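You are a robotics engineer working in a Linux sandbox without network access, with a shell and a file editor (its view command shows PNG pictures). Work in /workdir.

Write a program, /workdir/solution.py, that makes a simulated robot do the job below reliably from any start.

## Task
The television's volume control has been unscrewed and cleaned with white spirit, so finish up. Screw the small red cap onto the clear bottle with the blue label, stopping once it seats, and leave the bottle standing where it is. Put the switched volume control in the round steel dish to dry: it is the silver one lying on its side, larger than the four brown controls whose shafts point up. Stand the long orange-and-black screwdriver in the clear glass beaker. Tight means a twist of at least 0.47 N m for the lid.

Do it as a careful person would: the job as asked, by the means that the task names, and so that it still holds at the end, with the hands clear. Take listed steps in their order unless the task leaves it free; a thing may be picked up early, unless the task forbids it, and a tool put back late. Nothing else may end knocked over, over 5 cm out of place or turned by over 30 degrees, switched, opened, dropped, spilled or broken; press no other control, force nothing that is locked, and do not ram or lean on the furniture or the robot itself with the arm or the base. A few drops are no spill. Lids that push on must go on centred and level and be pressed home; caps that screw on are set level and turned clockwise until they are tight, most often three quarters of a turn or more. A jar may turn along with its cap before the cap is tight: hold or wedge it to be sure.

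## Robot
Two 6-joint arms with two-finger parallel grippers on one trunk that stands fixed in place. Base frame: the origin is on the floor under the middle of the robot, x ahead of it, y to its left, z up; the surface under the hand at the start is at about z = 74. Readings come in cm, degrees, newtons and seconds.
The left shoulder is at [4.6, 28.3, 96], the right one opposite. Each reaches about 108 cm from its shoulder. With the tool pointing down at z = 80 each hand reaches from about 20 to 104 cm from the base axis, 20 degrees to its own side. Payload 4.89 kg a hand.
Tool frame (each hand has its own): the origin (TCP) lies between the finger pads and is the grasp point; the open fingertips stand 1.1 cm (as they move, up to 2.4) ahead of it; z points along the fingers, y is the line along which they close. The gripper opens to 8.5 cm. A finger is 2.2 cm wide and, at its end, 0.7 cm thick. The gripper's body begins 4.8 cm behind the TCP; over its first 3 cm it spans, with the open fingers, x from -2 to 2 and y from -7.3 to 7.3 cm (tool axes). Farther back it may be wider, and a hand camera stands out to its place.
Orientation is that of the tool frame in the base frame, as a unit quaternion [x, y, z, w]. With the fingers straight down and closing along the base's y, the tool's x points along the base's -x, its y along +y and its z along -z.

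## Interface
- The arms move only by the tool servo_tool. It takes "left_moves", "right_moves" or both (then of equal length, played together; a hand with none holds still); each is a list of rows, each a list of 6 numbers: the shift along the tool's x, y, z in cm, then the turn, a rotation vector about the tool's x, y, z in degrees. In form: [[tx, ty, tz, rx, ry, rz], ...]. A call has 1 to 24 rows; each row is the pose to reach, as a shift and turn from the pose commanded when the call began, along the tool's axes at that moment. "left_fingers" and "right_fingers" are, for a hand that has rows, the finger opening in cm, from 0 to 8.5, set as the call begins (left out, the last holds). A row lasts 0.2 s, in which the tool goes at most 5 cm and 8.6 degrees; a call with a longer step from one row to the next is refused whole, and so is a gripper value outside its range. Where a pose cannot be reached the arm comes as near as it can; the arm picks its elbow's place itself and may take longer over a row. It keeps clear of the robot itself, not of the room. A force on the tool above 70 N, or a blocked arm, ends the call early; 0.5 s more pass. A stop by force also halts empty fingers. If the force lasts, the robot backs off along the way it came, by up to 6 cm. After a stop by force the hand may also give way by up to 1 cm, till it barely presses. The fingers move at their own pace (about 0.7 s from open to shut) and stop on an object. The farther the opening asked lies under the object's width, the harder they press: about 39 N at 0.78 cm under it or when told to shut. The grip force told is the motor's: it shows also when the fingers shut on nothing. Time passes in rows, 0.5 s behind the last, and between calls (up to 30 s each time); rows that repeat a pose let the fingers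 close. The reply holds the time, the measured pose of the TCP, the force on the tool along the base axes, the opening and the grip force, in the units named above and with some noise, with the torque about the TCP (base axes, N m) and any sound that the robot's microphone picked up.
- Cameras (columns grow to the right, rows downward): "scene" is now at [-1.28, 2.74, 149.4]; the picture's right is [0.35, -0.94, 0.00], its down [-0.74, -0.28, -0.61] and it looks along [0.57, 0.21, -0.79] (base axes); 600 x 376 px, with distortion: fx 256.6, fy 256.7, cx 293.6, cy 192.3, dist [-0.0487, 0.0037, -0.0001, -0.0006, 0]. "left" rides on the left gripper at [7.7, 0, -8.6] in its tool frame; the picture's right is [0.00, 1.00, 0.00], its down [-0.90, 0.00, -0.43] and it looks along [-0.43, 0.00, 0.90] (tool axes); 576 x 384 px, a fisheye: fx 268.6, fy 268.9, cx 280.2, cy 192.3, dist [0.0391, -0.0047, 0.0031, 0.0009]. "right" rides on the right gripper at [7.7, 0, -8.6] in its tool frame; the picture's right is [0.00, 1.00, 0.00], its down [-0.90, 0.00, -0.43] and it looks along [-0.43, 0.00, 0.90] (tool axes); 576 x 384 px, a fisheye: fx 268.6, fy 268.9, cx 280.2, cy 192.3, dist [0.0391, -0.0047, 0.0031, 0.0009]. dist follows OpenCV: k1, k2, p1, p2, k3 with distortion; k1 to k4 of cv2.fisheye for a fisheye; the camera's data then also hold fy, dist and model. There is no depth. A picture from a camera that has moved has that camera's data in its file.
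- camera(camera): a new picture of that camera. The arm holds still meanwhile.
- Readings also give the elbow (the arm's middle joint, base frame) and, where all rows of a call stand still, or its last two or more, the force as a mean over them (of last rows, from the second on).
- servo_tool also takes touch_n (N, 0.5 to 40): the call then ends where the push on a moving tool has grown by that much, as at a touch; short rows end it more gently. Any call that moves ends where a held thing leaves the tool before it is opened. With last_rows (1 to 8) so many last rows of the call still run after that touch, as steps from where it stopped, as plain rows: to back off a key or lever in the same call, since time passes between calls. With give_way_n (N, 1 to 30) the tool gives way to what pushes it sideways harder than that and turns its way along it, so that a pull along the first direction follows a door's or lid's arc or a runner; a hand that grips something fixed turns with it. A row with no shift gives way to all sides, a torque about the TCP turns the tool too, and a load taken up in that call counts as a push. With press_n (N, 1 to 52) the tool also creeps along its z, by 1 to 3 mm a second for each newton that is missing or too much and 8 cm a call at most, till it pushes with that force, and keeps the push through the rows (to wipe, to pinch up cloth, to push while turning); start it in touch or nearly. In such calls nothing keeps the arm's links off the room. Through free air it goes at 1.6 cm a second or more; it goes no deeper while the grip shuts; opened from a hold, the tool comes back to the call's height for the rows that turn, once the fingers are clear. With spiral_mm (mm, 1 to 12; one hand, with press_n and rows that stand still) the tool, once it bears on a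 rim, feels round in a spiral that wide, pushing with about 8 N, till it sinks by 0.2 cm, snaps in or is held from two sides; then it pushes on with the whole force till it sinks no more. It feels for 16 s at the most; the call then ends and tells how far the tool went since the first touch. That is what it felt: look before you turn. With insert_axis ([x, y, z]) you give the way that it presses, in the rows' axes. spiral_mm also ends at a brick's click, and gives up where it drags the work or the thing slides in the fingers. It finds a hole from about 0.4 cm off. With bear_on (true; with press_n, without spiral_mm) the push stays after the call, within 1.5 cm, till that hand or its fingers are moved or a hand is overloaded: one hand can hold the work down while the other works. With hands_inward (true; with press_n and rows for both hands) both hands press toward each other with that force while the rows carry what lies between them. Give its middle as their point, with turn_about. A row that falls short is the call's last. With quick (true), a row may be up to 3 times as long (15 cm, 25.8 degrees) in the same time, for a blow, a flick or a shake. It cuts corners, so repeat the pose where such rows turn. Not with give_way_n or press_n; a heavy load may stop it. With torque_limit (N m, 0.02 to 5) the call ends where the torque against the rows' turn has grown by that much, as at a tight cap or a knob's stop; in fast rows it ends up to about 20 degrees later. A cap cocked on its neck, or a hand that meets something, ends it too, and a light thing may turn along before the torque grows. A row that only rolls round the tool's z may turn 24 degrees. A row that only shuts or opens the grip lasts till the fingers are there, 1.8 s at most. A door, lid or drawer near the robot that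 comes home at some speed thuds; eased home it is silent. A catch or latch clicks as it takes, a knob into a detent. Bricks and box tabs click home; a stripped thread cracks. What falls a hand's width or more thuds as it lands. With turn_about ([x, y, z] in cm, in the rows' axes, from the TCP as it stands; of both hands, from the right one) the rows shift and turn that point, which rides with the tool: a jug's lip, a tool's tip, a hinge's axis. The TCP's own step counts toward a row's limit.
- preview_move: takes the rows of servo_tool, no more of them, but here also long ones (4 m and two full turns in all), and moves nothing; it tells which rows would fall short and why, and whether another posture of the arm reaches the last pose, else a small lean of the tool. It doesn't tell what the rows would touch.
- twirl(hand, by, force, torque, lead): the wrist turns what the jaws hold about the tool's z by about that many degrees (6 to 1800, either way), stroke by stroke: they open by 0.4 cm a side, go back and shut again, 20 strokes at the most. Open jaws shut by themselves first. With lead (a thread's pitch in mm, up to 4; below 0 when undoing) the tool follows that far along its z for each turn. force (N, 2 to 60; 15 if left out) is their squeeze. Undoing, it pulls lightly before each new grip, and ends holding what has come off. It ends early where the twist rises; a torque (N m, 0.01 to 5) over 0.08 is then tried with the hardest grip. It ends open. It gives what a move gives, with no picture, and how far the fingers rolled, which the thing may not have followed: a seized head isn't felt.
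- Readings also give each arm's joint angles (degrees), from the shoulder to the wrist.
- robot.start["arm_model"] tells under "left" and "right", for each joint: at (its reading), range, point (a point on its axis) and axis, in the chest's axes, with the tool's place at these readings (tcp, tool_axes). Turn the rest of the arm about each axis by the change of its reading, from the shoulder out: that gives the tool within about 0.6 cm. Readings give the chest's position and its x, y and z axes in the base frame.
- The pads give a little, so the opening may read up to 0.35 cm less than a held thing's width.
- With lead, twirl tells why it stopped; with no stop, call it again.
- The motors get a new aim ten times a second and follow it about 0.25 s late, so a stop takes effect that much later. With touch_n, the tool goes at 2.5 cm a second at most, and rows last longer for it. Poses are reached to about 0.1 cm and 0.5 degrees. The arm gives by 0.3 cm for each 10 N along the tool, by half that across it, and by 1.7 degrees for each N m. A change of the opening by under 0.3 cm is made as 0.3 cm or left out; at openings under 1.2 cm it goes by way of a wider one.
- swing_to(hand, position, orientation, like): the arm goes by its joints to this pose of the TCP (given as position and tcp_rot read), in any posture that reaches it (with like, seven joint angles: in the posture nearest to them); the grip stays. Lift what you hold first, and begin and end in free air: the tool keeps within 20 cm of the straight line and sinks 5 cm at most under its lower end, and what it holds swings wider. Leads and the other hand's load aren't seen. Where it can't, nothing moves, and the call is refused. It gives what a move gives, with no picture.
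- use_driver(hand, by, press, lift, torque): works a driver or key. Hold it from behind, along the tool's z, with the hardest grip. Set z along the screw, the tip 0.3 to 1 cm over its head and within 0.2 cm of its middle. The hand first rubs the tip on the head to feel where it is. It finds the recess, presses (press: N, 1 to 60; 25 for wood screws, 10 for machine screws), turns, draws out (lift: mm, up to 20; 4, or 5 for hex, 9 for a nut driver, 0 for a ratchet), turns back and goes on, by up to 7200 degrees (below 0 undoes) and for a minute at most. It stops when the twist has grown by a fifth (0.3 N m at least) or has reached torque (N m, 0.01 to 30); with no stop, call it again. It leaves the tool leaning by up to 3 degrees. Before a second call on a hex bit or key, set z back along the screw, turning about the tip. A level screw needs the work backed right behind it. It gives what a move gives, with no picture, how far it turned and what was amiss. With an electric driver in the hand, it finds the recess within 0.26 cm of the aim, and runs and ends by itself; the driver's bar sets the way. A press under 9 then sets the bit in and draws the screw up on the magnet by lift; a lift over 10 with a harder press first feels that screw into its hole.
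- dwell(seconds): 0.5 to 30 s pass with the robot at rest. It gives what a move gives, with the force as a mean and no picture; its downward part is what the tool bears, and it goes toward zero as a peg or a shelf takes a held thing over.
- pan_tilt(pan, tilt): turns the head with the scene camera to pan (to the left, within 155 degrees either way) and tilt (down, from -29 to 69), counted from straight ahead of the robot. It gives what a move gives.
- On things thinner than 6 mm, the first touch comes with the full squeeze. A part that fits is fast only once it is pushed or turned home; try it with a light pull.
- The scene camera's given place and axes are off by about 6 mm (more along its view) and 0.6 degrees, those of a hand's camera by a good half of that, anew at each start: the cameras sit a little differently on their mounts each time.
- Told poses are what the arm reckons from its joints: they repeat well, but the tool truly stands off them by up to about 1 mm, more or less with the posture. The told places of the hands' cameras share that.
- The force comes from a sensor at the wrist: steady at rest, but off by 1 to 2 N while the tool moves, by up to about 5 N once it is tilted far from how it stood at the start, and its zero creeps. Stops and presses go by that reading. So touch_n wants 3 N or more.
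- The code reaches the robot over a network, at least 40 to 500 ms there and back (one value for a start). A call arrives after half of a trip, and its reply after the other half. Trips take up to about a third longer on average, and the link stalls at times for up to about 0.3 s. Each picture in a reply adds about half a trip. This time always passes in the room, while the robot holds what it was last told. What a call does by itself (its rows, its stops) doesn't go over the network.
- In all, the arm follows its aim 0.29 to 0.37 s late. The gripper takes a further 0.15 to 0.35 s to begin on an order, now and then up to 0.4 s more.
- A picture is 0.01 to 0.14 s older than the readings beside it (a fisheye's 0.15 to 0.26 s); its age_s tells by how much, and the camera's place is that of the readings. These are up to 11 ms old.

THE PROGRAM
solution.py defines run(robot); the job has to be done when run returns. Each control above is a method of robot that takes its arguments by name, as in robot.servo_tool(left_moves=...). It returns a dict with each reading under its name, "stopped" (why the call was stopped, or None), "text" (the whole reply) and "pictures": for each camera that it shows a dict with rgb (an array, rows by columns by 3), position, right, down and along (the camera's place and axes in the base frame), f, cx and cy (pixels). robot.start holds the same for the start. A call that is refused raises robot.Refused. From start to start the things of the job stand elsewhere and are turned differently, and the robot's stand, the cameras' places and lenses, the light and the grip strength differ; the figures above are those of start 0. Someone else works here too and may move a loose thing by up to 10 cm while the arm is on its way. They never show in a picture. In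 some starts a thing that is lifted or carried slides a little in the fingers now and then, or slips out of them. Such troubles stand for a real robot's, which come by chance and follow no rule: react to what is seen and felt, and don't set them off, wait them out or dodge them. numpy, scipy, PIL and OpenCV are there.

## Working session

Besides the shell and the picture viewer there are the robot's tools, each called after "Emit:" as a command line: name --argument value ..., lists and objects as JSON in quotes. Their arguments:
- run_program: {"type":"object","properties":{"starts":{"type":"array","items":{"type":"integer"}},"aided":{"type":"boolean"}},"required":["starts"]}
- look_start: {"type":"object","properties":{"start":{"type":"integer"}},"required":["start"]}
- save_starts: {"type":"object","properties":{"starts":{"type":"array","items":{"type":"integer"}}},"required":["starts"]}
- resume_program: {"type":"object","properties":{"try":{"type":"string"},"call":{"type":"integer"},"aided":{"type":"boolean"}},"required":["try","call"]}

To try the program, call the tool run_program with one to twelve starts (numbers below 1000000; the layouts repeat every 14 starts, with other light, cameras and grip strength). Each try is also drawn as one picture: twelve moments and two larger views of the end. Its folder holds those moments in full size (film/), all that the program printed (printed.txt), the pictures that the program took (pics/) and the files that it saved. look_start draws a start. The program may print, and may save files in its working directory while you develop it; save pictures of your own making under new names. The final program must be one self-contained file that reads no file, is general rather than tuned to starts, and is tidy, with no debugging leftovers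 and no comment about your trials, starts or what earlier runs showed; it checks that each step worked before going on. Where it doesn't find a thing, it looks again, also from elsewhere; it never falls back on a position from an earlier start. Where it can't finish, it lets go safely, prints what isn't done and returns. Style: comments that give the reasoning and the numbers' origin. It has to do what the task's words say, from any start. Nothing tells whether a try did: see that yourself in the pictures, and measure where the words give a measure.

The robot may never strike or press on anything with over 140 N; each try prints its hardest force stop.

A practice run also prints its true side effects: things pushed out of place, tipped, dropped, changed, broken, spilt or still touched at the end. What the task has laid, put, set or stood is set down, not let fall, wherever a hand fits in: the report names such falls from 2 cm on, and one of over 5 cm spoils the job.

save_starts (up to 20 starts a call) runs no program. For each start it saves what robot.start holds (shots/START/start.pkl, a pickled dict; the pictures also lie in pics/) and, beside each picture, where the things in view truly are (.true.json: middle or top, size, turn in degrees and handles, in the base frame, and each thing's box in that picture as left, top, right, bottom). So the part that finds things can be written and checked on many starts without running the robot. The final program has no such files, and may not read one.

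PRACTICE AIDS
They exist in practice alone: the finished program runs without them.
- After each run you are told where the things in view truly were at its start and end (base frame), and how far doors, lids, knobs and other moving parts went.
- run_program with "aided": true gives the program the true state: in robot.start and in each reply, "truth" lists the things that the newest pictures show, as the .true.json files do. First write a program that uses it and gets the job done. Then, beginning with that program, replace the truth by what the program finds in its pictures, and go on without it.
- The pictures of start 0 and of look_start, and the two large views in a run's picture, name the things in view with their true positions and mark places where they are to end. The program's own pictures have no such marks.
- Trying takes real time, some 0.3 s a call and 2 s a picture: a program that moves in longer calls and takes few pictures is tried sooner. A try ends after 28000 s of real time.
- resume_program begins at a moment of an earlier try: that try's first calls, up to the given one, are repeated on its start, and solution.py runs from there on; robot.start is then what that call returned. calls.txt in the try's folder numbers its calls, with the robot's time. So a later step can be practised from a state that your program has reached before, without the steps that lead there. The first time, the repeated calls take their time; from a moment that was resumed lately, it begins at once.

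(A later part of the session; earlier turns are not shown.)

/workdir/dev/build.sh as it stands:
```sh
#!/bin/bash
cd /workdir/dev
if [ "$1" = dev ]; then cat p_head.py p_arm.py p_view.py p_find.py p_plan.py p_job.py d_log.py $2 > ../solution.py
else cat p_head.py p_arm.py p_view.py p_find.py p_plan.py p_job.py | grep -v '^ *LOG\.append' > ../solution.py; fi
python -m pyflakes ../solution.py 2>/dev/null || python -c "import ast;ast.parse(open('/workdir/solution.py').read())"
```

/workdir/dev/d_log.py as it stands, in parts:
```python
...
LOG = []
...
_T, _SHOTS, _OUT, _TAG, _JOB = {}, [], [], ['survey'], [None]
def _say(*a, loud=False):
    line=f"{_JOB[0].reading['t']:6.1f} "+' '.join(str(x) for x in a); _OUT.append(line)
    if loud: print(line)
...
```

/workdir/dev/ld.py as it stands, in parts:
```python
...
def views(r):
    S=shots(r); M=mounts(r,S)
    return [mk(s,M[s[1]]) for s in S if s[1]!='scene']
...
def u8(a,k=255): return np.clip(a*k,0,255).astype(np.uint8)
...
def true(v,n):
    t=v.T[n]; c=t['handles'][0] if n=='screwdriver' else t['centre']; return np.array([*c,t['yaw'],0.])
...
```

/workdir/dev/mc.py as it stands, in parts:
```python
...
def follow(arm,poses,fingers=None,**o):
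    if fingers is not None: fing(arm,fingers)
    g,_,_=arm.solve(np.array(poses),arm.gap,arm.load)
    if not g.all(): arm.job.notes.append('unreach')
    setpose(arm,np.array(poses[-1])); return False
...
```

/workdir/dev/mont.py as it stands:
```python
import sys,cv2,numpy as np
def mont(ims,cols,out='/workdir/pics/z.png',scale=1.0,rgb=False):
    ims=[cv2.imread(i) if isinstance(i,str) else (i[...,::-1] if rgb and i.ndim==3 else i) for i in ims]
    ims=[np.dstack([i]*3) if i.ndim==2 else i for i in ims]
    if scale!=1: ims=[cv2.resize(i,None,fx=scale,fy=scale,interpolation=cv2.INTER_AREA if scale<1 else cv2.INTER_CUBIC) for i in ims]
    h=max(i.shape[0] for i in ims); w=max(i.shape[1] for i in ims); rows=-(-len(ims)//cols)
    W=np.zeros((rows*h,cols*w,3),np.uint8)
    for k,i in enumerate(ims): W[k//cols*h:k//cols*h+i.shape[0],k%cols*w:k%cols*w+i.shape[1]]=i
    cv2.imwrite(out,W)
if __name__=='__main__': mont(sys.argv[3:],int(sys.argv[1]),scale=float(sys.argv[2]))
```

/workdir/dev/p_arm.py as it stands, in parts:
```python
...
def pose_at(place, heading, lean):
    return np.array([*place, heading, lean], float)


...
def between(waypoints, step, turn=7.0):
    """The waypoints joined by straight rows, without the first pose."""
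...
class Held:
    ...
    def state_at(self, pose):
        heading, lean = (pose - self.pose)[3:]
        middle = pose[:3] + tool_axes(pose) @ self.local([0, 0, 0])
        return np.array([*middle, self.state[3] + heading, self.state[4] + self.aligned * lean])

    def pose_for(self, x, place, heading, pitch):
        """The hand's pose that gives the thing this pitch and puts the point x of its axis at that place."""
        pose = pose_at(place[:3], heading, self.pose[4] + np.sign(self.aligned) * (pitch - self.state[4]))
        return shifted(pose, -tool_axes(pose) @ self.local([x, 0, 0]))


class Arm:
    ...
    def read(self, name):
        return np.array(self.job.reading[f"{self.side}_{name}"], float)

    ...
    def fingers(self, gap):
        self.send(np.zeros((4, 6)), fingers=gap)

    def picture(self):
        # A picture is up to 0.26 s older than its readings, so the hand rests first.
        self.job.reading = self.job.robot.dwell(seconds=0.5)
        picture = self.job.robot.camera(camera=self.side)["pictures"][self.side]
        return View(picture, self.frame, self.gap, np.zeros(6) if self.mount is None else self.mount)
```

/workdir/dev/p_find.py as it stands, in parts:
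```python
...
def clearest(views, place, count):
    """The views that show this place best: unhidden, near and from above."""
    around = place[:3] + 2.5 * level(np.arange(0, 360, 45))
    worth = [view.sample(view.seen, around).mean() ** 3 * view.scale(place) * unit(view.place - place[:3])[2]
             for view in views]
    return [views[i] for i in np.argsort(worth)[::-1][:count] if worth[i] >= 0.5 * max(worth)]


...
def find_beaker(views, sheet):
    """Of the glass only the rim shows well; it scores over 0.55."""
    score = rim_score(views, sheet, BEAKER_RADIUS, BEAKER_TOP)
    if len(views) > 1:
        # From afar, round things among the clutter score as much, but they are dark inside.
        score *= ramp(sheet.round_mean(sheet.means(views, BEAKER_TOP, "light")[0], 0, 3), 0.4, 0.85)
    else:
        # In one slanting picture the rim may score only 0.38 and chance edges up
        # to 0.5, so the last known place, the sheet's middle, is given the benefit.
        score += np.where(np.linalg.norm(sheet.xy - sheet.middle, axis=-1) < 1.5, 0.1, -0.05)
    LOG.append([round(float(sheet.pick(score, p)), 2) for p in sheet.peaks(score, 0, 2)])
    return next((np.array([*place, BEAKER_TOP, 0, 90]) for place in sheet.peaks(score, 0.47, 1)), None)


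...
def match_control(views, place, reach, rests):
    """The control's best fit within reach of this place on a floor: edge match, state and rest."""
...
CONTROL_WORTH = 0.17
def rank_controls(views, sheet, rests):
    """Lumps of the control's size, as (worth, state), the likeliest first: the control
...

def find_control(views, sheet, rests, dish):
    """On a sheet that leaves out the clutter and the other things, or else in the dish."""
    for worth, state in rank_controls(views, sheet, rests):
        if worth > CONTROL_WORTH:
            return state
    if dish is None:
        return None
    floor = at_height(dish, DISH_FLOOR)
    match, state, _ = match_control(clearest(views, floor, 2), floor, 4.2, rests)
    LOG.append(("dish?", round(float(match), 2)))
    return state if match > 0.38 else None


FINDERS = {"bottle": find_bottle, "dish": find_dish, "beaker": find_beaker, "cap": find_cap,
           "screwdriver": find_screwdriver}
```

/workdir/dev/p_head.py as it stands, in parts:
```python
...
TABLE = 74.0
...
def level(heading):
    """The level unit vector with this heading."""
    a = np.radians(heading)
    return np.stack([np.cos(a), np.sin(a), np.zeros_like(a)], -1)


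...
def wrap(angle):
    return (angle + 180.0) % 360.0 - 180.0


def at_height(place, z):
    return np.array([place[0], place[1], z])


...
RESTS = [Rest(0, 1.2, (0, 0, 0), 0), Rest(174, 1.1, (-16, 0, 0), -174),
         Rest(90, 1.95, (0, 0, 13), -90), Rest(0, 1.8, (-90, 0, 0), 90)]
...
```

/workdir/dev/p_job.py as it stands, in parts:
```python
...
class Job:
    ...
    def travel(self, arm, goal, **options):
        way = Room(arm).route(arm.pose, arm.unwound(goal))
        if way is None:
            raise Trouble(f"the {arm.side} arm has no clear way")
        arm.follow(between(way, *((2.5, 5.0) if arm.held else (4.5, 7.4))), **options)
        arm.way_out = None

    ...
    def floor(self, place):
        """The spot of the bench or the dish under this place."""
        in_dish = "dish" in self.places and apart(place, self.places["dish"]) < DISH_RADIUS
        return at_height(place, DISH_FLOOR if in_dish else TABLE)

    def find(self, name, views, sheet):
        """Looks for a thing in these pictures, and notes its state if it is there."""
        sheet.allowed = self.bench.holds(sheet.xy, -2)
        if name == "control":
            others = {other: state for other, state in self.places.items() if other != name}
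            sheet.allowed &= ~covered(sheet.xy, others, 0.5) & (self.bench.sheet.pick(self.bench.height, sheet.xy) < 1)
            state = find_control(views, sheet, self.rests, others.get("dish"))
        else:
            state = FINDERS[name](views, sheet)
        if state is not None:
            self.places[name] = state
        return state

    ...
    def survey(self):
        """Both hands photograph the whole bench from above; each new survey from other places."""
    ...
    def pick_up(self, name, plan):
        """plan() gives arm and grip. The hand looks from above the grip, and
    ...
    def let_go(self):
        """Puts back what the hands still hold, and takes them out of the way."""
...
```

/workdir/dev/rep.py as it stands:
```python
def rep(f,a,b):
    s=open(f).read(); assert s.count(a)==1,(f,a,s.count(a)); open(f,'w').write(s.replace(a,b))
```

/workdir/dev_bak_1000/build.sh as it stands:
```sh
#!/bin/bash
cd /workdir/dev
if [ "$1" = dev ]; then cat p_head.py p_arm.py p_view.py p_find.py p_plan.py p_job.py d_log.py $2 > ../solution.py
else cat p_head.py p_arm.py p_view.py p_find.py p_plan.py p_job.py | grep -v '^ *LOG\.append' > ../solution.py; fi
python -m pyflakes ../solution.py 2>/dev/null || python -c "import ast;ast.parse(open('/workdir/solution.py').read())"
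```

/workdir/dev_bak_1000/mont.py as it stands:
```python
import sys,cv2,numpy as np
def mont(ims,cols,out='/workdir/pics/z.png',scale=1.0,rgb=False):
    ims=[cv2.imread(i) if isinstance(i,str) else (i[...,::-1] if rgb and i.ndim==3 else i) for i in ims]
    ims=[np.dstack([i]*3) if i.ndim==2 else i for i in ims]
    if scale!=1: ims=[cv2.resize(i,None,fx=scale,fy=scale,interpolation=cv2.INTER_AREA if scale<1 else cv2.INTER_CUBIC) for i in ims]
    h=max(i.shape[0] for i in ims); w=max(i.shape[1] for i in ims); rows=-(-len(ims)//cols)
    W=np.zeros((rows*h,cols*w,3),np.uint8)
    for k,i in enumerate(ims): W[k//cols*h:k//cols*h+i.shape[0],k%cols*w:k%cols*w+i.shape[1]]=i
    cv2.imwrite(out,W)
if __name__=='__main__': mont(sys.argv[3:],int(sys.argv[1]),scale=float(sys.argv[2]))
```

```bash
cd /workdir/dev; cat > t56.py <<'E'
from ld import *
V=views('026_start66'); W=views('026_start62')
v=V[14]; t=true(v,'control')
print(match_control([v],at_height(t,TABLE),1.2,RESTS[:1])[:2],t)
b=np.dstack([u8(v.bare)]*3)
mont([v.picture['rgb'],b,W[20].picture['rgb'],W[19].picture['rgb']],2,rgb=True)
E
python t56.py
```

```text
(np.float64(0.7094184269237863), array([94.79,  3.57, 75.2 , 79.18,  0.  ])) [94.9  3.7 75.2 78.   0. ]
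```

View /workdir/pics/z.png

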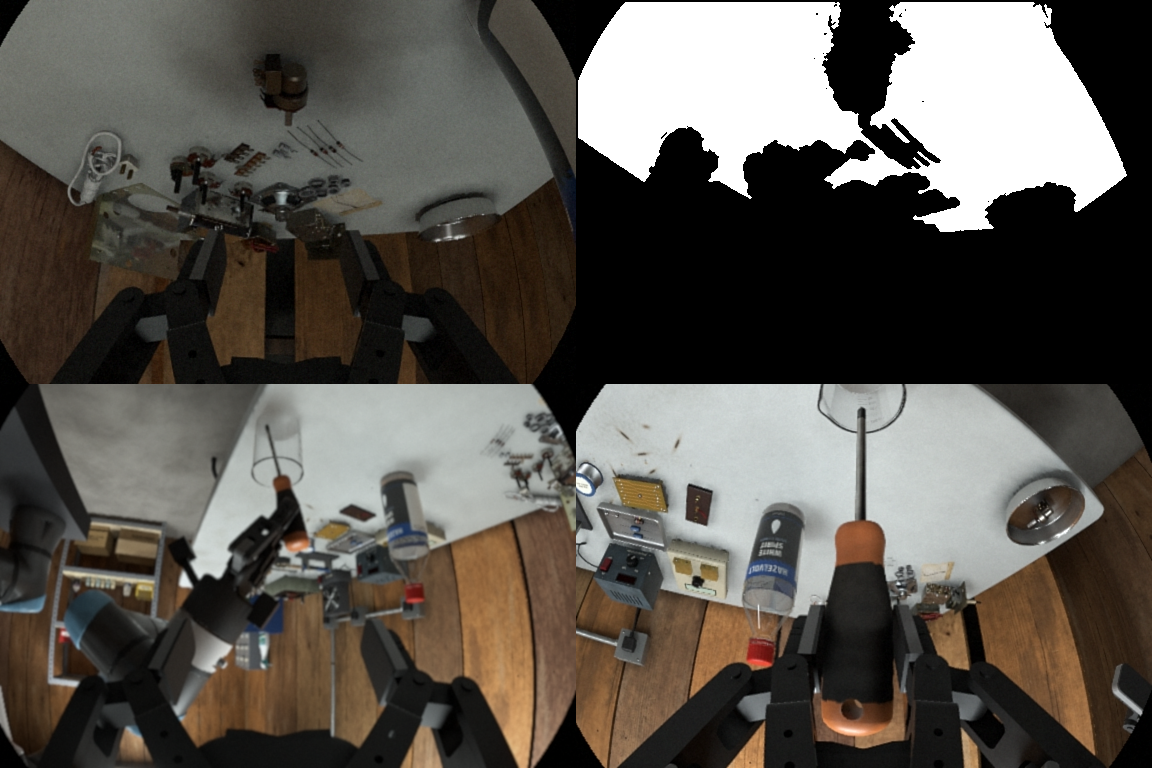

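```bash
cd /workdir; sed -n '/stand_screwdriver/,$p' runs/026_start56/log.txt | cut -c1-200 | head -24; grep -l "screwdriver slipped" runs/*/log.txt runs/*/printed.txt; grep -h "slipped" runs/0{14,22,26}*/log.txt | cut -c1-100; grep -h -B1 "slipped" runs/0{14,22,26}*/log.txt | grep -v TROUBLE | cut -c1-120; tail -5 runs/026_start56/calls.txt | cut -c1-200; ls runs/026_start56/film
```

```text
 291.7 > stand_screwdriver
 291.7 > pick_up screwdriver
 296.7   pic19 right [ 58.3 -17.1  87.2 -84.4 -39.9]
 296.7   find beaker [ 74.  -13.3  83.3   0.   90. ] err [0.2 0.3 4.6]
 296.7       ('reach over the beaker', 2.5) ('grip the screwdriver', 2.5) [0.83, 0.31]
 296.7   find screwdriver [ 58.5 -16.2  75.5  95.4  -4.3] err [0.05 0.05 0.  ] -1 truepitch 0.0
 296.7       [0.46, 0.0, 0.94, 0.44]
 305.8    right [ 58.6  -16.93  76.76 -84.46 -39.9 ] F [-0.6  0.5  0.5] gap 3.37 33.6  []
 309.7    right [ 61.18 -16.51  90.3  -71.17 -29.88] F [-0.9  0.   0.1] gap 0.0 27.1 stopped in row 5 (right hand): the held thing left the tool; the commanded pose  ['heard: thud']
 309.7       ('reach over the beaker', 2.5)
 309.7 TROUBLE the screwdriver slipped out of the fingers
 309.7 > let_go
 313.2 > survey
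 316.5   pic20 right [ 51.  -34.  104.  -20.2 -22.1]
 319.9   pic21 right [ 65.  -50.  108.  -19.8   0.1]
 324.0   pic22 right [ 65.1 -18.  108.  -19.8   0.2]
 327.7   pic23 right [ 87.  -28.1 107.9 -15.1   9.7]
 334.6   pic24 left [ 53.   10.  104.  -20.1 -21.9]
 337.8   pic25 left [ 60.   23.  108.  -20.1  -0.4]
 341.7   pic26 left [ 77.   -2.  108.1 -29.7   0.1]
 345.2   pic27 left [ 91.   14.  106.1 -30.   15.1]
 345.2   find bottle [ 87.2 -12.4  98.3   0.   90. ] err [ 0.  -0.1 12.2]
 345.2       [0.41, 0.14]
 345.2   find dish [62.8 24.8 78.2  0.  90. ] err [ 0.1 -0.3  2.1]
runs/014_start44/log.txt
runs/014_start45/log.txt
runs/022_start55/log.txt
runs/026_start56/log.txt
runs/014_start44/printed.txt
runs/014_start45/printed.txt
runs/022_start55/printed.txt
runs/026_start56/printed.txt
 255.3 TROUBLE the control slipped out of the fingers
 359.9 TROUBLE the screwdriver slipped out of the fingers
 735.5 TROUBLE the screwdriver slipped out of the fingers
  76.3 TROUBLE the cap slipped out of the fingers
 548.8 TROUBLE the cap slipped out of the fingers
    raise Trouble(f"the {self.held.name} slipped out of the fingers")
<run_path>.Trouble: the cap slipped out of the fingers
 244.0 TROUBLE the control slipped out of the fingers
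  78.9 TROUBLE the cap slipped out of the fingers
 149.1 TROUBLE the cap slipped out of the fingers
 343.8 TROUBLE the screwdriver slipped out of the fingers
 309.7 TROUBLE the screwdriver slipped out of the fingers
 106.9 TROUBLE the cap slipped out of the fingers
 366.5 TROUBLE the control slipped out of the fingers
 255.3       ('reach into the dish', 1.55)
--
 359.9    right [ 62.04   4.63  83.8  -31.59  10.14] F [ 0.3 -0.1 -0.1] gap 0.0 30.2 stopped in row 5 (right hand): the 
--
 735.5    right [  47.98  -25.63   82.34 -142.97  -19.99] F [ 0.9  0.6 -0.9] gap 0.0 29.7 stopped in row 5 (right hand):
--
  76.3    right [69.54 -0.2  87.2  23.26 24.75] F [-0.4  0.7 -0.9] gap 0.0 22.5 stopped in row 7 (right hand): the held 
--
 548.8    right [75.4   4.24 88.45 26.61 25.35] F [ 0.5  1.1 -0.6] gap 0.0 24.7 stopped in row 19 (right hand): the held
--
  File "solution.py", line 298, in follow
    raise Trouble(f"the {self.held.name} slipped out of the fingers")
<run_path>.Trouble: the cap slipped out of the fingers
--
 244.0    left [ 91.87   1.37  84.17 -12.3   10.  ] F [ 0.5 -0.1  0.2] gap 0.0 25.1 stopped in row 6 (left hand): the he
--
  78.9    right [69.66  4.78 97.85 26.72 30.15] F [-0.8  0.3 -1. ] gap 0.0 15.4 stopped in row 5 (right hand): the held 
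--
 149.1    right [ 73.12   2.97 102.28  27.89  29.95] F [-0.7  0.7 -0.8] gap 0.0 28.4 stopped in row 8 (right hand): the 
--
 343.8    right [  57.85   -9.4    87.28 -142.91  -40.3 ] F [-0.1  0.2  1. ] gap 0.0 30.0 stopped in row 8 (right hand):
--
 309.7       ('reach over the beaker', 2.5)
--
 106.9    right [64.63 -0.23 96.63 24.96 24.84] F [-0.6  1.1 -0.4] gap 0.0 31.0 stopped in row 5 (right hand): the held 
--
 366.5       ('reach into the dish', 1.09)
265 480.9 s camera
266 483.4 s servo_tool
267 484.5 s dwell
268 484.6 s camera
269 498.9 s servo_tool
00_0s.png
01_27s.png
02_66s.png
03_93s.png
04_117s.png
05_149s.png
06_178s.png
07_221s.png
08_275s.png
09_344s.png
10_404s.png
11_499s.png
```

View /workdir/runs/026_start56/film.png

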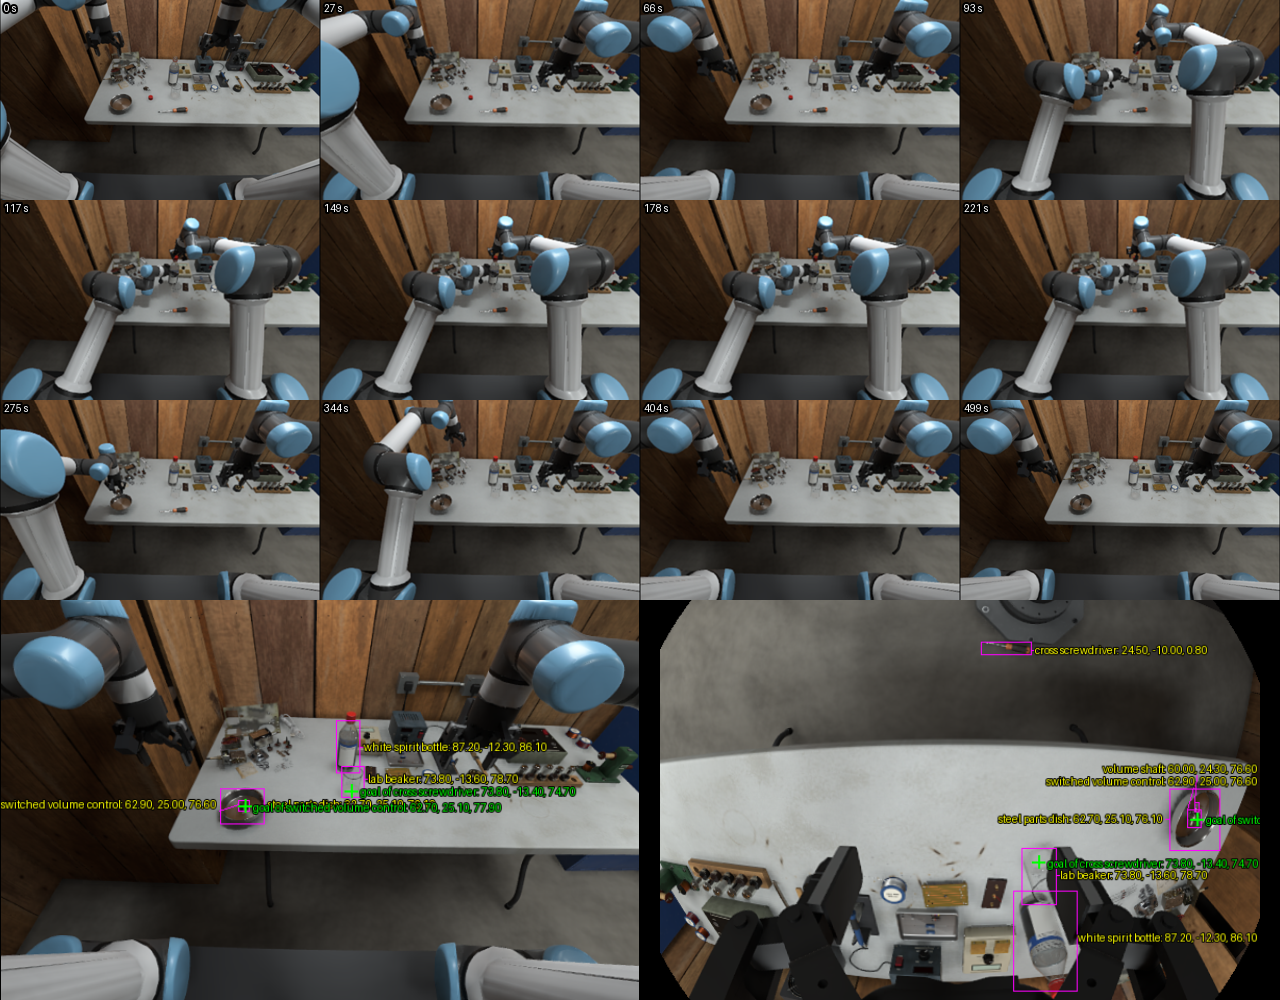

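```bash
cd /workdir; for r in 014_start44 014_start45 022_start55 014_start46 014_start48 026_start66; do echo "== $r"; python - runs/$r/log.txt <<'P'
import sys,re
L=open(sys.argv[1]).read().split('\n')
print([l[l.index('bench'):] for l in L if 'bench' in l][:1])
for i,l in enumerate(L):
    m=re.search(r'TROUBLE the (\w+) slipped',l)
    if m:
        n=m.group(1)
        print('  before',[x[:90] for x in L[:i] if 'find '+n in x][-1]); print('  slip  ',[x[:60] for x in L[:i] if 'left the' in x or 'the held' in x or ': the he' in x][-1:]); print('  after ',([x[:100] for x in L[i:] if 'find '+n in x]+[''])[0])
P
done; grep -n "screwdriver\|left the" runs/007_start0/printed.txt runs/007_start8/printed.txt | cut -c1-200 | head; grep -n "servo" runs/026_start56/calls.txt | sed -n 130,175p | grep -E " (30[0-9]|31[0-3])\.[0-9] s"
```

```text
== 014_start44
['bench 49.0 53.5']
  before  241.1   find control [102.8   9.   75.2  80.6   0. ] err [-0.42  0.19  0.  ] -1
  slip   [' 255.3    left [89.31 17.11 87.55 -9.38 30.13] F [ 1.6 -0.8 ']
  after   293.8   find control [ 78.8  13.4  75.2  99.7 180. ] err [-0.46  0.01  0.1 ] 180
  before  349.2   find screwdriver [ 62.3   4.5  75.5 508.4  -4.3] err [ 0.26 -0.08  0.  ] -5 truep
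  slip   [' 359.9    right [ 62.04   4.63  83.8  -31.59  10.14] F [ 0.3']
  after   397.3   find screwdriver [ 62.3   4.9  75.5 150.7  -4.3] err [-0.04 -0.05  0.  ] 1 truepitch 0.0
== 014_start45
['bench 44.0 43.5']
  before  724.9   find screwdriver [ 48.3 -25.3  75.5 397.   -4.3] err [ 0.02 -0.14  0.  ] -0 truep
  slip   [' 735.5    right [  47.98  -25.63   82.34 -142.97  -19.99] F ']
  after   774.1   find screwdriver [ 48.1 -25.3  75.5  38.2  -4.3] err [-0.18 -0.12  0.  ] -1 truepitch 0.0
== 022_start55
['bench 54.0 49.0']
  before  331.9   find screwdriver [ 58.4  -8.9  75.5 397.3  -4.3] err [0.03 0.17 0.  ] -1 truepitc
  slip   [' 343.8    right [  57.85   -9.4    87.28 -142.91  -40.3 ] F ']
  after   384.9   find screwdriver [57.  -8.9 75.5 38.4 -4.3] err [-0.23 -0.09  0.  ] 1 truepitch 0.0
== 014_start46
['bench 49.0 43.5']
  before   65.3   find cap [69.9 -0.  75.1  0.  90. ] err [-0.13 -0.04  0.  ]
  slip   ['  76.3    right [69.54 -0.2  87.2  23.26 24.75] F [-0.4  0.7']
  after   115.5   find cap [ 75.2   5.6  75.7 230.2   0. ] err [-0.26 -0.12  0.62]
  before  500.0   find cap [75.4  5.6 75.1  0.  90. ] err [0.08 0.04 0.  ]
  slip   [' 548.8    right [75.4   4.24 88.45 26.61 25.35] F [ 0.5  1.1']
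  after  
== 014_start48
['bench 49.0 48.5']
  before  233.4   find control [92.2  1.4 75.2  2.9  0. ] err [0.02 0.26 0.  ] -0
  slip   [' 244.0    left [ 91.87   1.37  84.17 -12.3   10.  ] F [ 0.5 ']
  after   282.0   find control [ 85.8   1.4  75.2 345.2 180. ] err [-0.1   0.23  0.1 ] 177
== 026_start66
['bench 54.0 48.5']
runs/007_start0/printed.txt:31:   {'name': 'cross screwdriver', 'centre': [57.9, -10.7, 81.6], 'size': [20.4, 3.4, 3.1], 'yaw': 96.0, 'tilt': 0, 'foot_top_z': [80.0, 83.2], 'handles': [[58.5, -16.3, 8
runs/007_start0/printed.txt:32:STOP 181.4 | stopped in row 6 (right hand): the held thing left the tool; the commanded pose is now the | right [ 61.3 -16.2  93.  -67.4 -18.6] [ 0.2 -0.3  0.2] [ 0.05  
runs/007_start0/printed.txt:33:   moved screwdriver [57.9, -10.7, 81.6] [47.5, -7.8, 73.1] 181.4
runs/007_start0/printed.txt:34:   moved screwdriver [47.5, -7.8, 73.1] [43.3, -7.2, 61.1] 181.4
runs/007_start0/printed.txt:35:   moved screwdriver [43.3, -7.2, 61.1] [40.1, -7.2, 28.1] 181.4
runs/007_start0/printed.txt:36:{'name': 'cross screwdriver', 'centre': [40.1, -7.2, 28.1], 'size': [20.4, 3.4, 3.1], 'yaw': -130.0, 'tilt': 69, 'foot_top_z': [23.5, 32.8], 'handles': [[43.5, -2.9, 26.
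runs/007_start0/printed.txt:39:   moved screwdriver [40.1, -7.2, 28.1] [30.4, -6.1, 0.8] 191.6
runs/007_start0/printed.txt:41:{'name': 'cross screwdriver', 'centre': [30.4, -6.1, 0.8], 'size': [20.4, 3.4, 3.1], 'yaw': 35.0, 'tilt': 173, 'foot_top_z': [-2.0, 3.5], 'handles': [[25.8, -9.2, 1.5]]}
runs/007_start0/printed.txt:43:{'name': 'cross screwdriver', 'centre': [30.4, -6.1, 0.8], 'size': [20.4, 3.4, 3.1], 'yaw': 35.0, 'tilt': 173, 'foot_top_z': [-2.0, 3.5], 'handles': [[25.8, -9.2, 1.5]]}
runs/007_start0/printed.txt:44:{'name': 'cross screwdriver', 'centre': [30.4, -6.1, 0.8], 'size': [20.4, 3.4, 3.1], 'yaw': 35.0, 'tilt': 173, 'foot_top_z': [-2.0, 3.5], 'handles': [[25.8, -9.2, 1.5]]}
```

```bash
cd /workdir/dev; python - <<'E'
from rep import rep
rep('p_find.py','''        # In one slanting picture the rim may score only 0.38 and chance edges up
        # to 0.5, so the last known place, the sheet's middle, is given the benefit.
        score += np.where(np.linalg.norm(sheet.xy - sheet.middle, axis=-1) < 1.5, 0.1, -0.05)
''','''        # In one slanting picture a partly hidden rim may score only 0.35 and chance edges
        # up to 0.5, so the last known place, the sheet's middle, is given the benefit.
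        score = np.where(np.linalg.norm(sheet.xy - sheet.middle, axis=-1) < 1.5, score + 0.17, score * (score > 0.52))
''')
s=open('p_find.py').read()
a=s.index('def find_control('); b=s.index('FINDERS =')
s=s[:a]+'''def find_control(views, sheet, rests, likely):
    """On a sheet that leaves out the clutter and the other things. In the hand's deep shadow and in the
    dish no bare bench shows around it, so at the `likely` places, (place, reach), its outline has to do."""
    for worth, state in rank_controls(views, sheet, rests):
        if worth > CONTROL_WORTH:
            return state
    for place, reach in likely:
        match, state, _ = match_control(clearest(views, place, 2), place, reach, rests)
        LOG.append(("likely?", round(float(match), 2)))
        if match > 0.38:
            return state
    return None


'''+s[b:]
open('p_find.py','w').write(s)
rep('p_job.py','''            state = find_control(views, sheet, self.rests, others.get("dish"))
''','''            likely = [(self.floor(self.places[at]), reach) for at, reach in (("control", 1.2), ("dish", 4.2))
                      if at in self.places]
            state = find_control(views, sheet, self.rests, likely)
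''')
E
cat > x_fall.py <<'E'


def _fall(robot):
    job = Job(robot)
    job.survey()
    def tr():
        t=_T['screwdriver']; return np.array([*t['handles'][0][:2],t['yaw']])
    for up, tilt, moving in TRIALS:
        try:
            arm=job.pick_up('screwdriver',job.plan_driver_grip)
            def at(z,pitch,h): return arm.held.pose_for(0,np.array([SPOT[0],SPOT[1],75.5+z]),h,pitch)
            h=SPOT[2]
            job.travel(arm,at(up,-4.3-tilt,h))
            st=arm.held.state_at(arm.pose); arm.held=None
            if moving:
                p=arm.pose; arm.follow(between([p,p+np.array([*(5*level(h+90)),18,0])+np.array([0,0,5,0,14])],1.5,5),fingers=8.5)
            else: arm.fingers(8.5)
            robot.dwell(seconds=3); job.places['screwdriver']=st
            job.travel(arm,pose_at((SPOT[0]-5,SPOT[1],110),0,0)); v=arm.picture(); t=tr()
            d=np.array([*(t[:2]-st[:2]),0])
            _say('FALL',up,tilt,moving,'along',round(d@level(st[3]),1),'across',round(d@level(st[3]+90),1),'turn',round(wrap(t[2]-st[3])),_T['screwdriver']['centre'],_T['screwdriver'].get('tilt'))
            job.places['screwdriver']=np.array([t[0],t[1],75.5,t[2],-4.3])
        except Trouble as e:
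            _say('FALL',up,tilt,'TROUBLE',e); job.let_go(); job.in_doubt=True; job.survey()
SPOT=(72,-6,0)
TRIALS=[(11,0,0),(14,10,0),(17,21,0),(11,0,1),(11,0,1),(20,0,0),(21,45,0),(3,0,1),(26,70,0)]
_run=_fall
E
./build.sh dev x_fall.py
```

```text
(no output)
```

Emit:
run_program --starts '[12]' --aided true

```text
start 12: the program ran to its end; ended at 509 s after 271 calls; force stops 0; side effects: none; picture: runs/028_start12/film.png
truly, at the start (base frame, cm): white spirit bottle middle [91.4, -8.4, 86.1], turned -58.0 degrees; switched volume control middle [84.7, 4.5, 75.2], turned -27.0 degrees; steel parts dish middle [59.1, 37.2, 76.1], turned -90.0 degrees; cross screwdriver middle [72.8, -3.4, 75.5], turned 0.0 degrees; lab beaker middle [56.9, -20.0, 78.7], turned -141.0 degrees; lid middle [70.0, 5.0, 75.1], turned -90.0 degrees; taped neon lamp packet middle [84.5, 28.1, 74.3], turned -90.0 degrees
truly, at the end (base frame, cm): white spirit bottle middle [91.4, -8.4, 86.1], turned -58.0 degrees; switched volume control middle [84.7, 4.5, 75.2], turned -27.0 degrees; steel parts dish middle [59.1, 37.2, 76.1], turned -90.0 degrees; cross screwdriver middle [64.0, 1.1, 75.3], turned -144.0 degrees; lab beaker middle [56.9, -20.0, 78.7], turned -141.0 degrees
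truly, parts that move: volume shaft turns from 0 (shut) to 300 (open) degrees: 0 at the start, 0 to 0 on the way, 0 at the end; meter range dial turns from 0 (shut) to 180 (open) degrees: 0 at the start, 0 to 0 on the way, 0 at the end; temperature dial turns from 0 (shut) to 270 (open) degrees: 0 at the start, 0 to 0 on the way, 0 at the end; soldering station switch turns from 0 (shut) to 24 (open) degrees: -0 at the start, -0 to -0 on the way, -0 at the end; black tuning shaft turns from 0 (shut) to 270 (open) degrees: -0 at the start, -0 to -0 on the way, -0 at the end; nylon tuning sleeve turns from 0 (shut) to 300 (open) degrees: -0 at the start, -0 to -0 on the way, -0 at the end; 1M control shaft turns from 0 (shut) to 280 (open) degrees: 0 at the start, 0 to 0 on the way, 0 at the end; 50K control shaft turns from 0 (shut) to 280 (open) degrees: 0 at the start, 0 to 0 on the way, 0 at the end
 509.1 end cpu 114 pics 74
```

```bash
cd /workdir; grep -h -E "FALL|TROUBLE|Error" runs/028_start12/log.txt | cut -c1-200
```

```text
  96.9 FALL 11 0 0 along 1.4 across 1.7 turn -4 [64.9, -7.5, 75.6] 43
 122.8 FALL 14 10 0 along 3.4 across -10.6 turn 36 [64.0, 1.1, 75.3] 79
 176.9 TROUBLE the screwdriver could not be gripped
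 176.9 FALL 17 21 TROUBLE the screwdriver could not be gripped
 227.8 TROUBLE there is no room to grip the screwdriver
 227.8 FALL 11 0 TROUBLE there is no room to grip the screwdriver
 275.3 TROUBLE there is no room to grip the screwdriver
 275.3 FALL 11 0 TROUBLE there is no room to grip the screwdriver
 322.7 TROUBLE there is no room to grip the screwdriver
 322.7 FALL 20 0 TROUBLE there is no room to grip the screwdriver
 368.7 TROUBLE there is no room to grip the screwdriver
 368.7 FALL 21 45 TROUBLE there is no room to grip the screwdriver
 416.6 TROUBLE there is no room to grip the screwdriver
 416.6 FALL 3 0 TROUBLE there is no room to grip the screwdriver
 463.4 TROUBLE there is no room to grip the screwdriver
 463.4 FALL 26 70 TROUBLE there is no room to grip the screwdriver
```

```bash
cd /workdir; sed -n '/FALL 14/,/FALL 17/p' runs/028_start12/log.txt | cut -c1-220 | head -50; grep -h "bench" runs/028_start12/log.txt | cut -c1-200; cd dev; cat > t57.py <<'E'
from ld import *
V=views('028_start12')
I=[i for i,v in enumerate(V) if 'pick_up' in v.tag]
print(I)
mont([V[i].picture['rgb'] for i in I[1:3]],2,rgb=True)
for i in I[:3]: print(V[i].T['screwdriver'])
E
python t57.py
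```

```text
 122.8 FALL 14 10 0 along 3.4 across -10.6 turn 36 [64.0, 1.1, 75.3] 79
 122.8 > pick_up screwdriver
 126.4   pic13 right [ 68.9   4.8  87.3  35.7 -19.8]
 126.4   find screwdriver [ 68.5   4.5  75.5 213.5  -4.3] err [-0.02  0.   -0.1 ] -2 truepitch -3.0
 126.4       ('reach over the beaker', 2.5) ('reach over the beaker', 2.5) ('reach over the beaker', 2.5) ('reach over the beaker', 2.5) ('reach over the beaker', 2.5) ('reach over the beaker', 2.5) ('reach over the beak
 132.7    right [ 68.78   4.74  78.43  33.66 -20.14] F [-1.  -0.2 -0.3] gap 5.51 0.3 stopped in row 11 (right hand): the force on the tool changed by as much as was  []
 137.1   pic14 right [ 68.8   4.7  87.3  33.6 -19.9]
 137.1   find screwdriver [ 68.5   4.5  75.5 213.6  -4.3] err [ 0.01 -0.01 -0.1 ] -2 truepitch -3.0
 137.1       ('reach over the beaker', 2.5) ('reach over the beaker', 2.5) ('reach over the beaker', 2.5) ('reach over the beaker', 2.5) ('reach over the beaker', 2.5) ('reach over the beaker', 2.5) ('reach over the beak
 143.2    right [ 68.84   4.8   78.41  33.61 -19.93] F [-1.3  0.   0.4] gap 5.51 0.5 stopped in row 11 (right hand): the force on the tool changed by as much as was  []
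 147.6   pic15 right [ 68.9   4.8  87.3  33.6 -20.2]
 147.6   find screwdriver [ 68.5   4.4  75.5 213.2  -4.3] err [-0.02 -0.06 -0.1 ] -3 truepitch -3.0
 147.6       ('reach over the beaker', 2.5) ('reach over the beaker', 2.5) ('reach over the beaker', 2.5) ('reach over the beaker', 2.5) ('reach over the beaker', 2.5) ('reach over the beaker', 2.5) ('reach over the beak
 153.7    right [ 68.85   4.66  78.42  33.22 -19.86] F [-0.3 -0.1  1. ] gap 5.51 0.1 stopped in row 11 (right hand): the force on the tool changed by as much as was  []
 158.2   pic16 right [ 68.8   4.7  87.3  33.2 -20.1]
 158.2   find screwdriver [ 68.5   4.5  75.5 213.4  -4.3] err [-0.02 -0.02 -0.1 ] -3 truepitch -3.0
 158.2       ('reach over the beaker', 2.5) ('reach over the beaker', 2.5) ('reach over the beaker', 2.5) ('reach over the beaker', 2.5) ('reach over the beaker', 2.5) ('reach over the beaker', 2.5) ('reach over the beak
 164.4    right [ 68.87   4.7   78.41  33.68 -19.86] F [-1.5  0.1  0. ] gap 5.51 0.4 stopped in row 11 (right hand): the force on the tool changed by as much as was  []
 168.8   pic17 right [ 68.9   4.7  87.3  33.  -20. ]
 168.8   find screwdriver [ 68.5   4.5  75.5 213.7  -4.3] err [-0.04 -0.03 -0.1 ] -2 truepitch -3.0
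 168.8       ('reach over the beaker', 2.5) ('reach over the beaker', 2.5) ('reach over the beaker', 2.5) ('reach over the beaker', 2.5) ('reach over the beaker', 2.5) ('reach over the beaker', 2.5) ('reach over the beak
 175.0    right [ 68.81   4.72  78.41  33.94 -20.01] F [-0.1 -0.2  0.5] gap 5.51 0.0 stopped in row 11 (right hand): the force on the tool changed by as much as was  []
 176.9 TROUBLE the screwdriver could not be gripped
 176.9 FALL 17 21 TROUBLE the screwdriver could not be gripped
  52.9   control [ 84.6   4.3  75.2 333.    0. ] err [-0.09 -0.19  0.  ] -0 bench 49.0 48.0
[9, 11, 13, 14, 15, 16, 17]
{'name': 'cross screwdriver', 'centre': [72.8, -3.4, 75.5], 'size': [20.4, 3.4, 3.1], 'yaw': 0.0, 'tilt': 0, 'foot_top_z': [74.0, 77.1], 'handles': [[67.1, -3.5, 75.5]]}
{'name': 'cross screwdriver', 'centre': [64.9, -7.5, 75.6], 'size': [20.4, 3.4, 3.1], 'yaw': 176.0, 'tilt': 43, 'foot_top_z': [73.0, 78.1], 'handles': [[70.5, -7.8, 75.7]]}
{'name': 'cross screwdriver', 'centre': [64.0, 1.1, 75.3], 'size': [20.4, 3.4, 3.1], 'yaw': -144.0, 'tilt': 79, 'foot_top_z': [72.7, 77.8], 'handles': [[68.5, 4.5, 75.6]]}
```

View /workdir/pics/z.png

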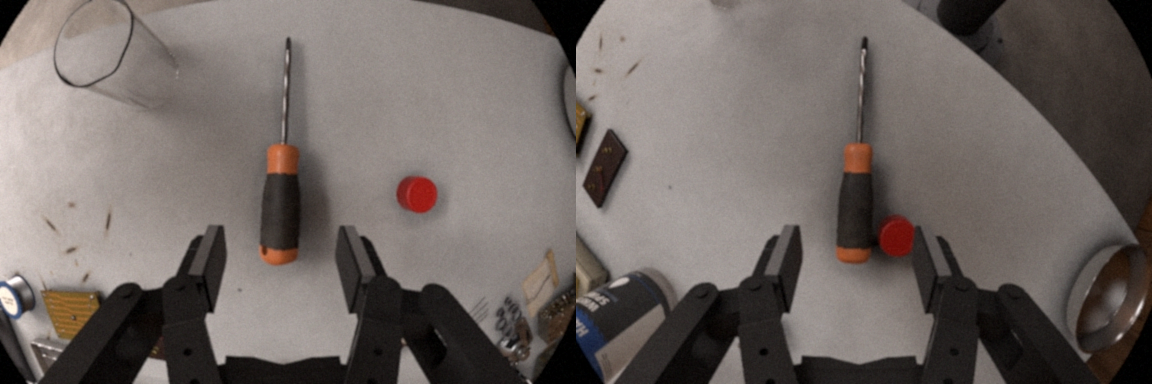

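```bash
cd /workdir/dev
sed -i 's/^    job.survey()$/    job.survey(); job.cap_bottle(); job.let_go()/; s/^SPOT=.*/SPOT=(74,6,0)/; s/^TRIALS=.*/TRIALS=[(14,0,0),(20,0,0),(26,0,0),(14,0,0),(3,0,1),(6,20,0),(10,35,0),(11,0,1),(14,10,0),(17,21,0),(14,55,0),(21,45,0),(26,70,0)]/' x_fall.py; ./build.sh dev x_fall.py
```

```text
(no output)
```

Emit:
run_program --starts '[12]' --aided true

```text
start 12: the program ran to its end; ended at 879 s after 447 calls; force stops 0; side effects: capacitor was pushed out of place; resistor was pushed out of place; capacitor was pushed out of place; resistor was pushed out of place; picture: runs/029_start12/film.png
truly, at the start (base frame, cm): white spirit bottle middle [91.4, -8.4, 86.1], turned -58.0 degrees; switched volume control middle [84.7, 4.5, 75.2], turned -27.0 degrees; steel parts dish middle [59.1, 37.2, 76.1], turned -90.0 degrees; cross screwdriver middle [72.8, -3.4, 75.5], turned 0.0 degrees; lab beaker middle [56.9, -20.0, 78.7], turned -141.0 degrees; lid middle [70.0, 5.0, 75.1], turned -90.0 degrees; taped neon lamp packet middle [84.5, 28.1, 74.3], turned -90.0 degrees
truly, at the end (base frame, cm): white spirit bottle middle [91.4, -8.5, 86.1], turned -60.0 degrees; switched volume control middle [92.2, 2.7, 75.2], turned 26.0 degrees; steel parts dish middle [59.1, 37.2, 76.1], turned -90.0 degrees; cross screwdriver middle [82.8, 12.5, 75.2], turned -153.0 degrees; lab beaker middle [56.9, -20.0, 78.7], turned -141.0 degrees; lid middle [91.4, -8.5, 97.6], turned 2.0 degrees; large snap bushing middle [86.6, 22.3, 74.3], turned -90.0 degrees; large snap bushing middle [88.6, 20.6, 74.3], turned -90.0 degrees; large snap bushing middle [90.0, 21.9, 74.5], turned -90.0 degrees; large snap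 bushing middle [88.1, 23.6, 74.2], turned -90.0 degrees; taped neon lamp packet middle [84.5, 28.1, 74.3], turned -90.0 degrees
truly, parts that move: volume shaft turns from 0 (shut) to 300 (open) degrees: 0 at the start, 0 to 0 on the way, 0 at the end; meter range dial turns from 0 (shut) to 180 (open) degrees: 0 at the start, 0 to 0 on the way, 0 at the end; temperature dial turns from 0 (shut) to 270 (open) degrees: 0 at the start, 0 to 0 on the way, 0 at the end; soldering station switch turns from 0 (shut) to 24 (open) degrees: -0 at the start, -0 to -0 on the way, -0 at the end; black tuning shaft turns from 0 (shut) to 270 (open) degrees: -0 at the start, -0 to -0 on the way, -0 at the end; nylon tuning sleeve turns from 0 (shut) to 300 (open) degrees: -0 at the start, -0 to -0 on the way, -0 at the end; 1M control shaft turns from 0 (shut) to 280 (open) degrees: 0 at the start, 0 to 0 on the way, 0 at the end; 50K control shaft turns from 0 (shut) to 280 (open) degrees: 0 at the start, 0 to 0 on the way, 0 at the end
 879.3 end cpu 98 pics 76
```

```bash
cd /workdir; grep -h -E "FALL|Error" runs/029_start12/log.txt | cut -c1-200
```

```text
 243.6 FALL 14 0 TROUBLE the right arm has no clear way
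 328.7 FALL 20 0 TROUBLE the right arm has no clear way
 413.6 FALL 26 0 TROUBLE the right arm has no clear way
 498.2 FALL 14 0 TROUBLE the right arm has no clear way
 585.8 FALL 3 0 TROUBLE the right arm has no clear way
 687.5 FALL 6 20 0 along -1.1 across -2.4 turn 2 [69.5, 8.2, 75.2] 101
 714.0 FALL 10 35 0 along -2.3 across 0.2 turn -5 [70.7, 6.3, 75.2] 101
 737.9 FALL 11 0 1 along 1.4 across -1.2 turn 1 [67.0, 7.1, 75.2] 101
 763.6 FALL 14 10 0 along 1.3 across 0.2 turn -5 [67.0, 6.3, 75.2] 101
 788.8 FALL 17 21 0 along 3.1 across -0.0 turn -5 [65.3, 6.6, 75.2] 101
 816.3 FALL 14 55 0 along -6.1 across -7.7 turn 24 [74.9, 11.3, 75.3] 79
 847.1 FALL 21 45 0 along -8.4 across -8.7 turn 32 [77.6, 11.8, 75.3] 79
 879.3 FALL 26 70 0 along -13.7 across -8.9 turn 27 [82.8, 12.5, 75.2] 99
```

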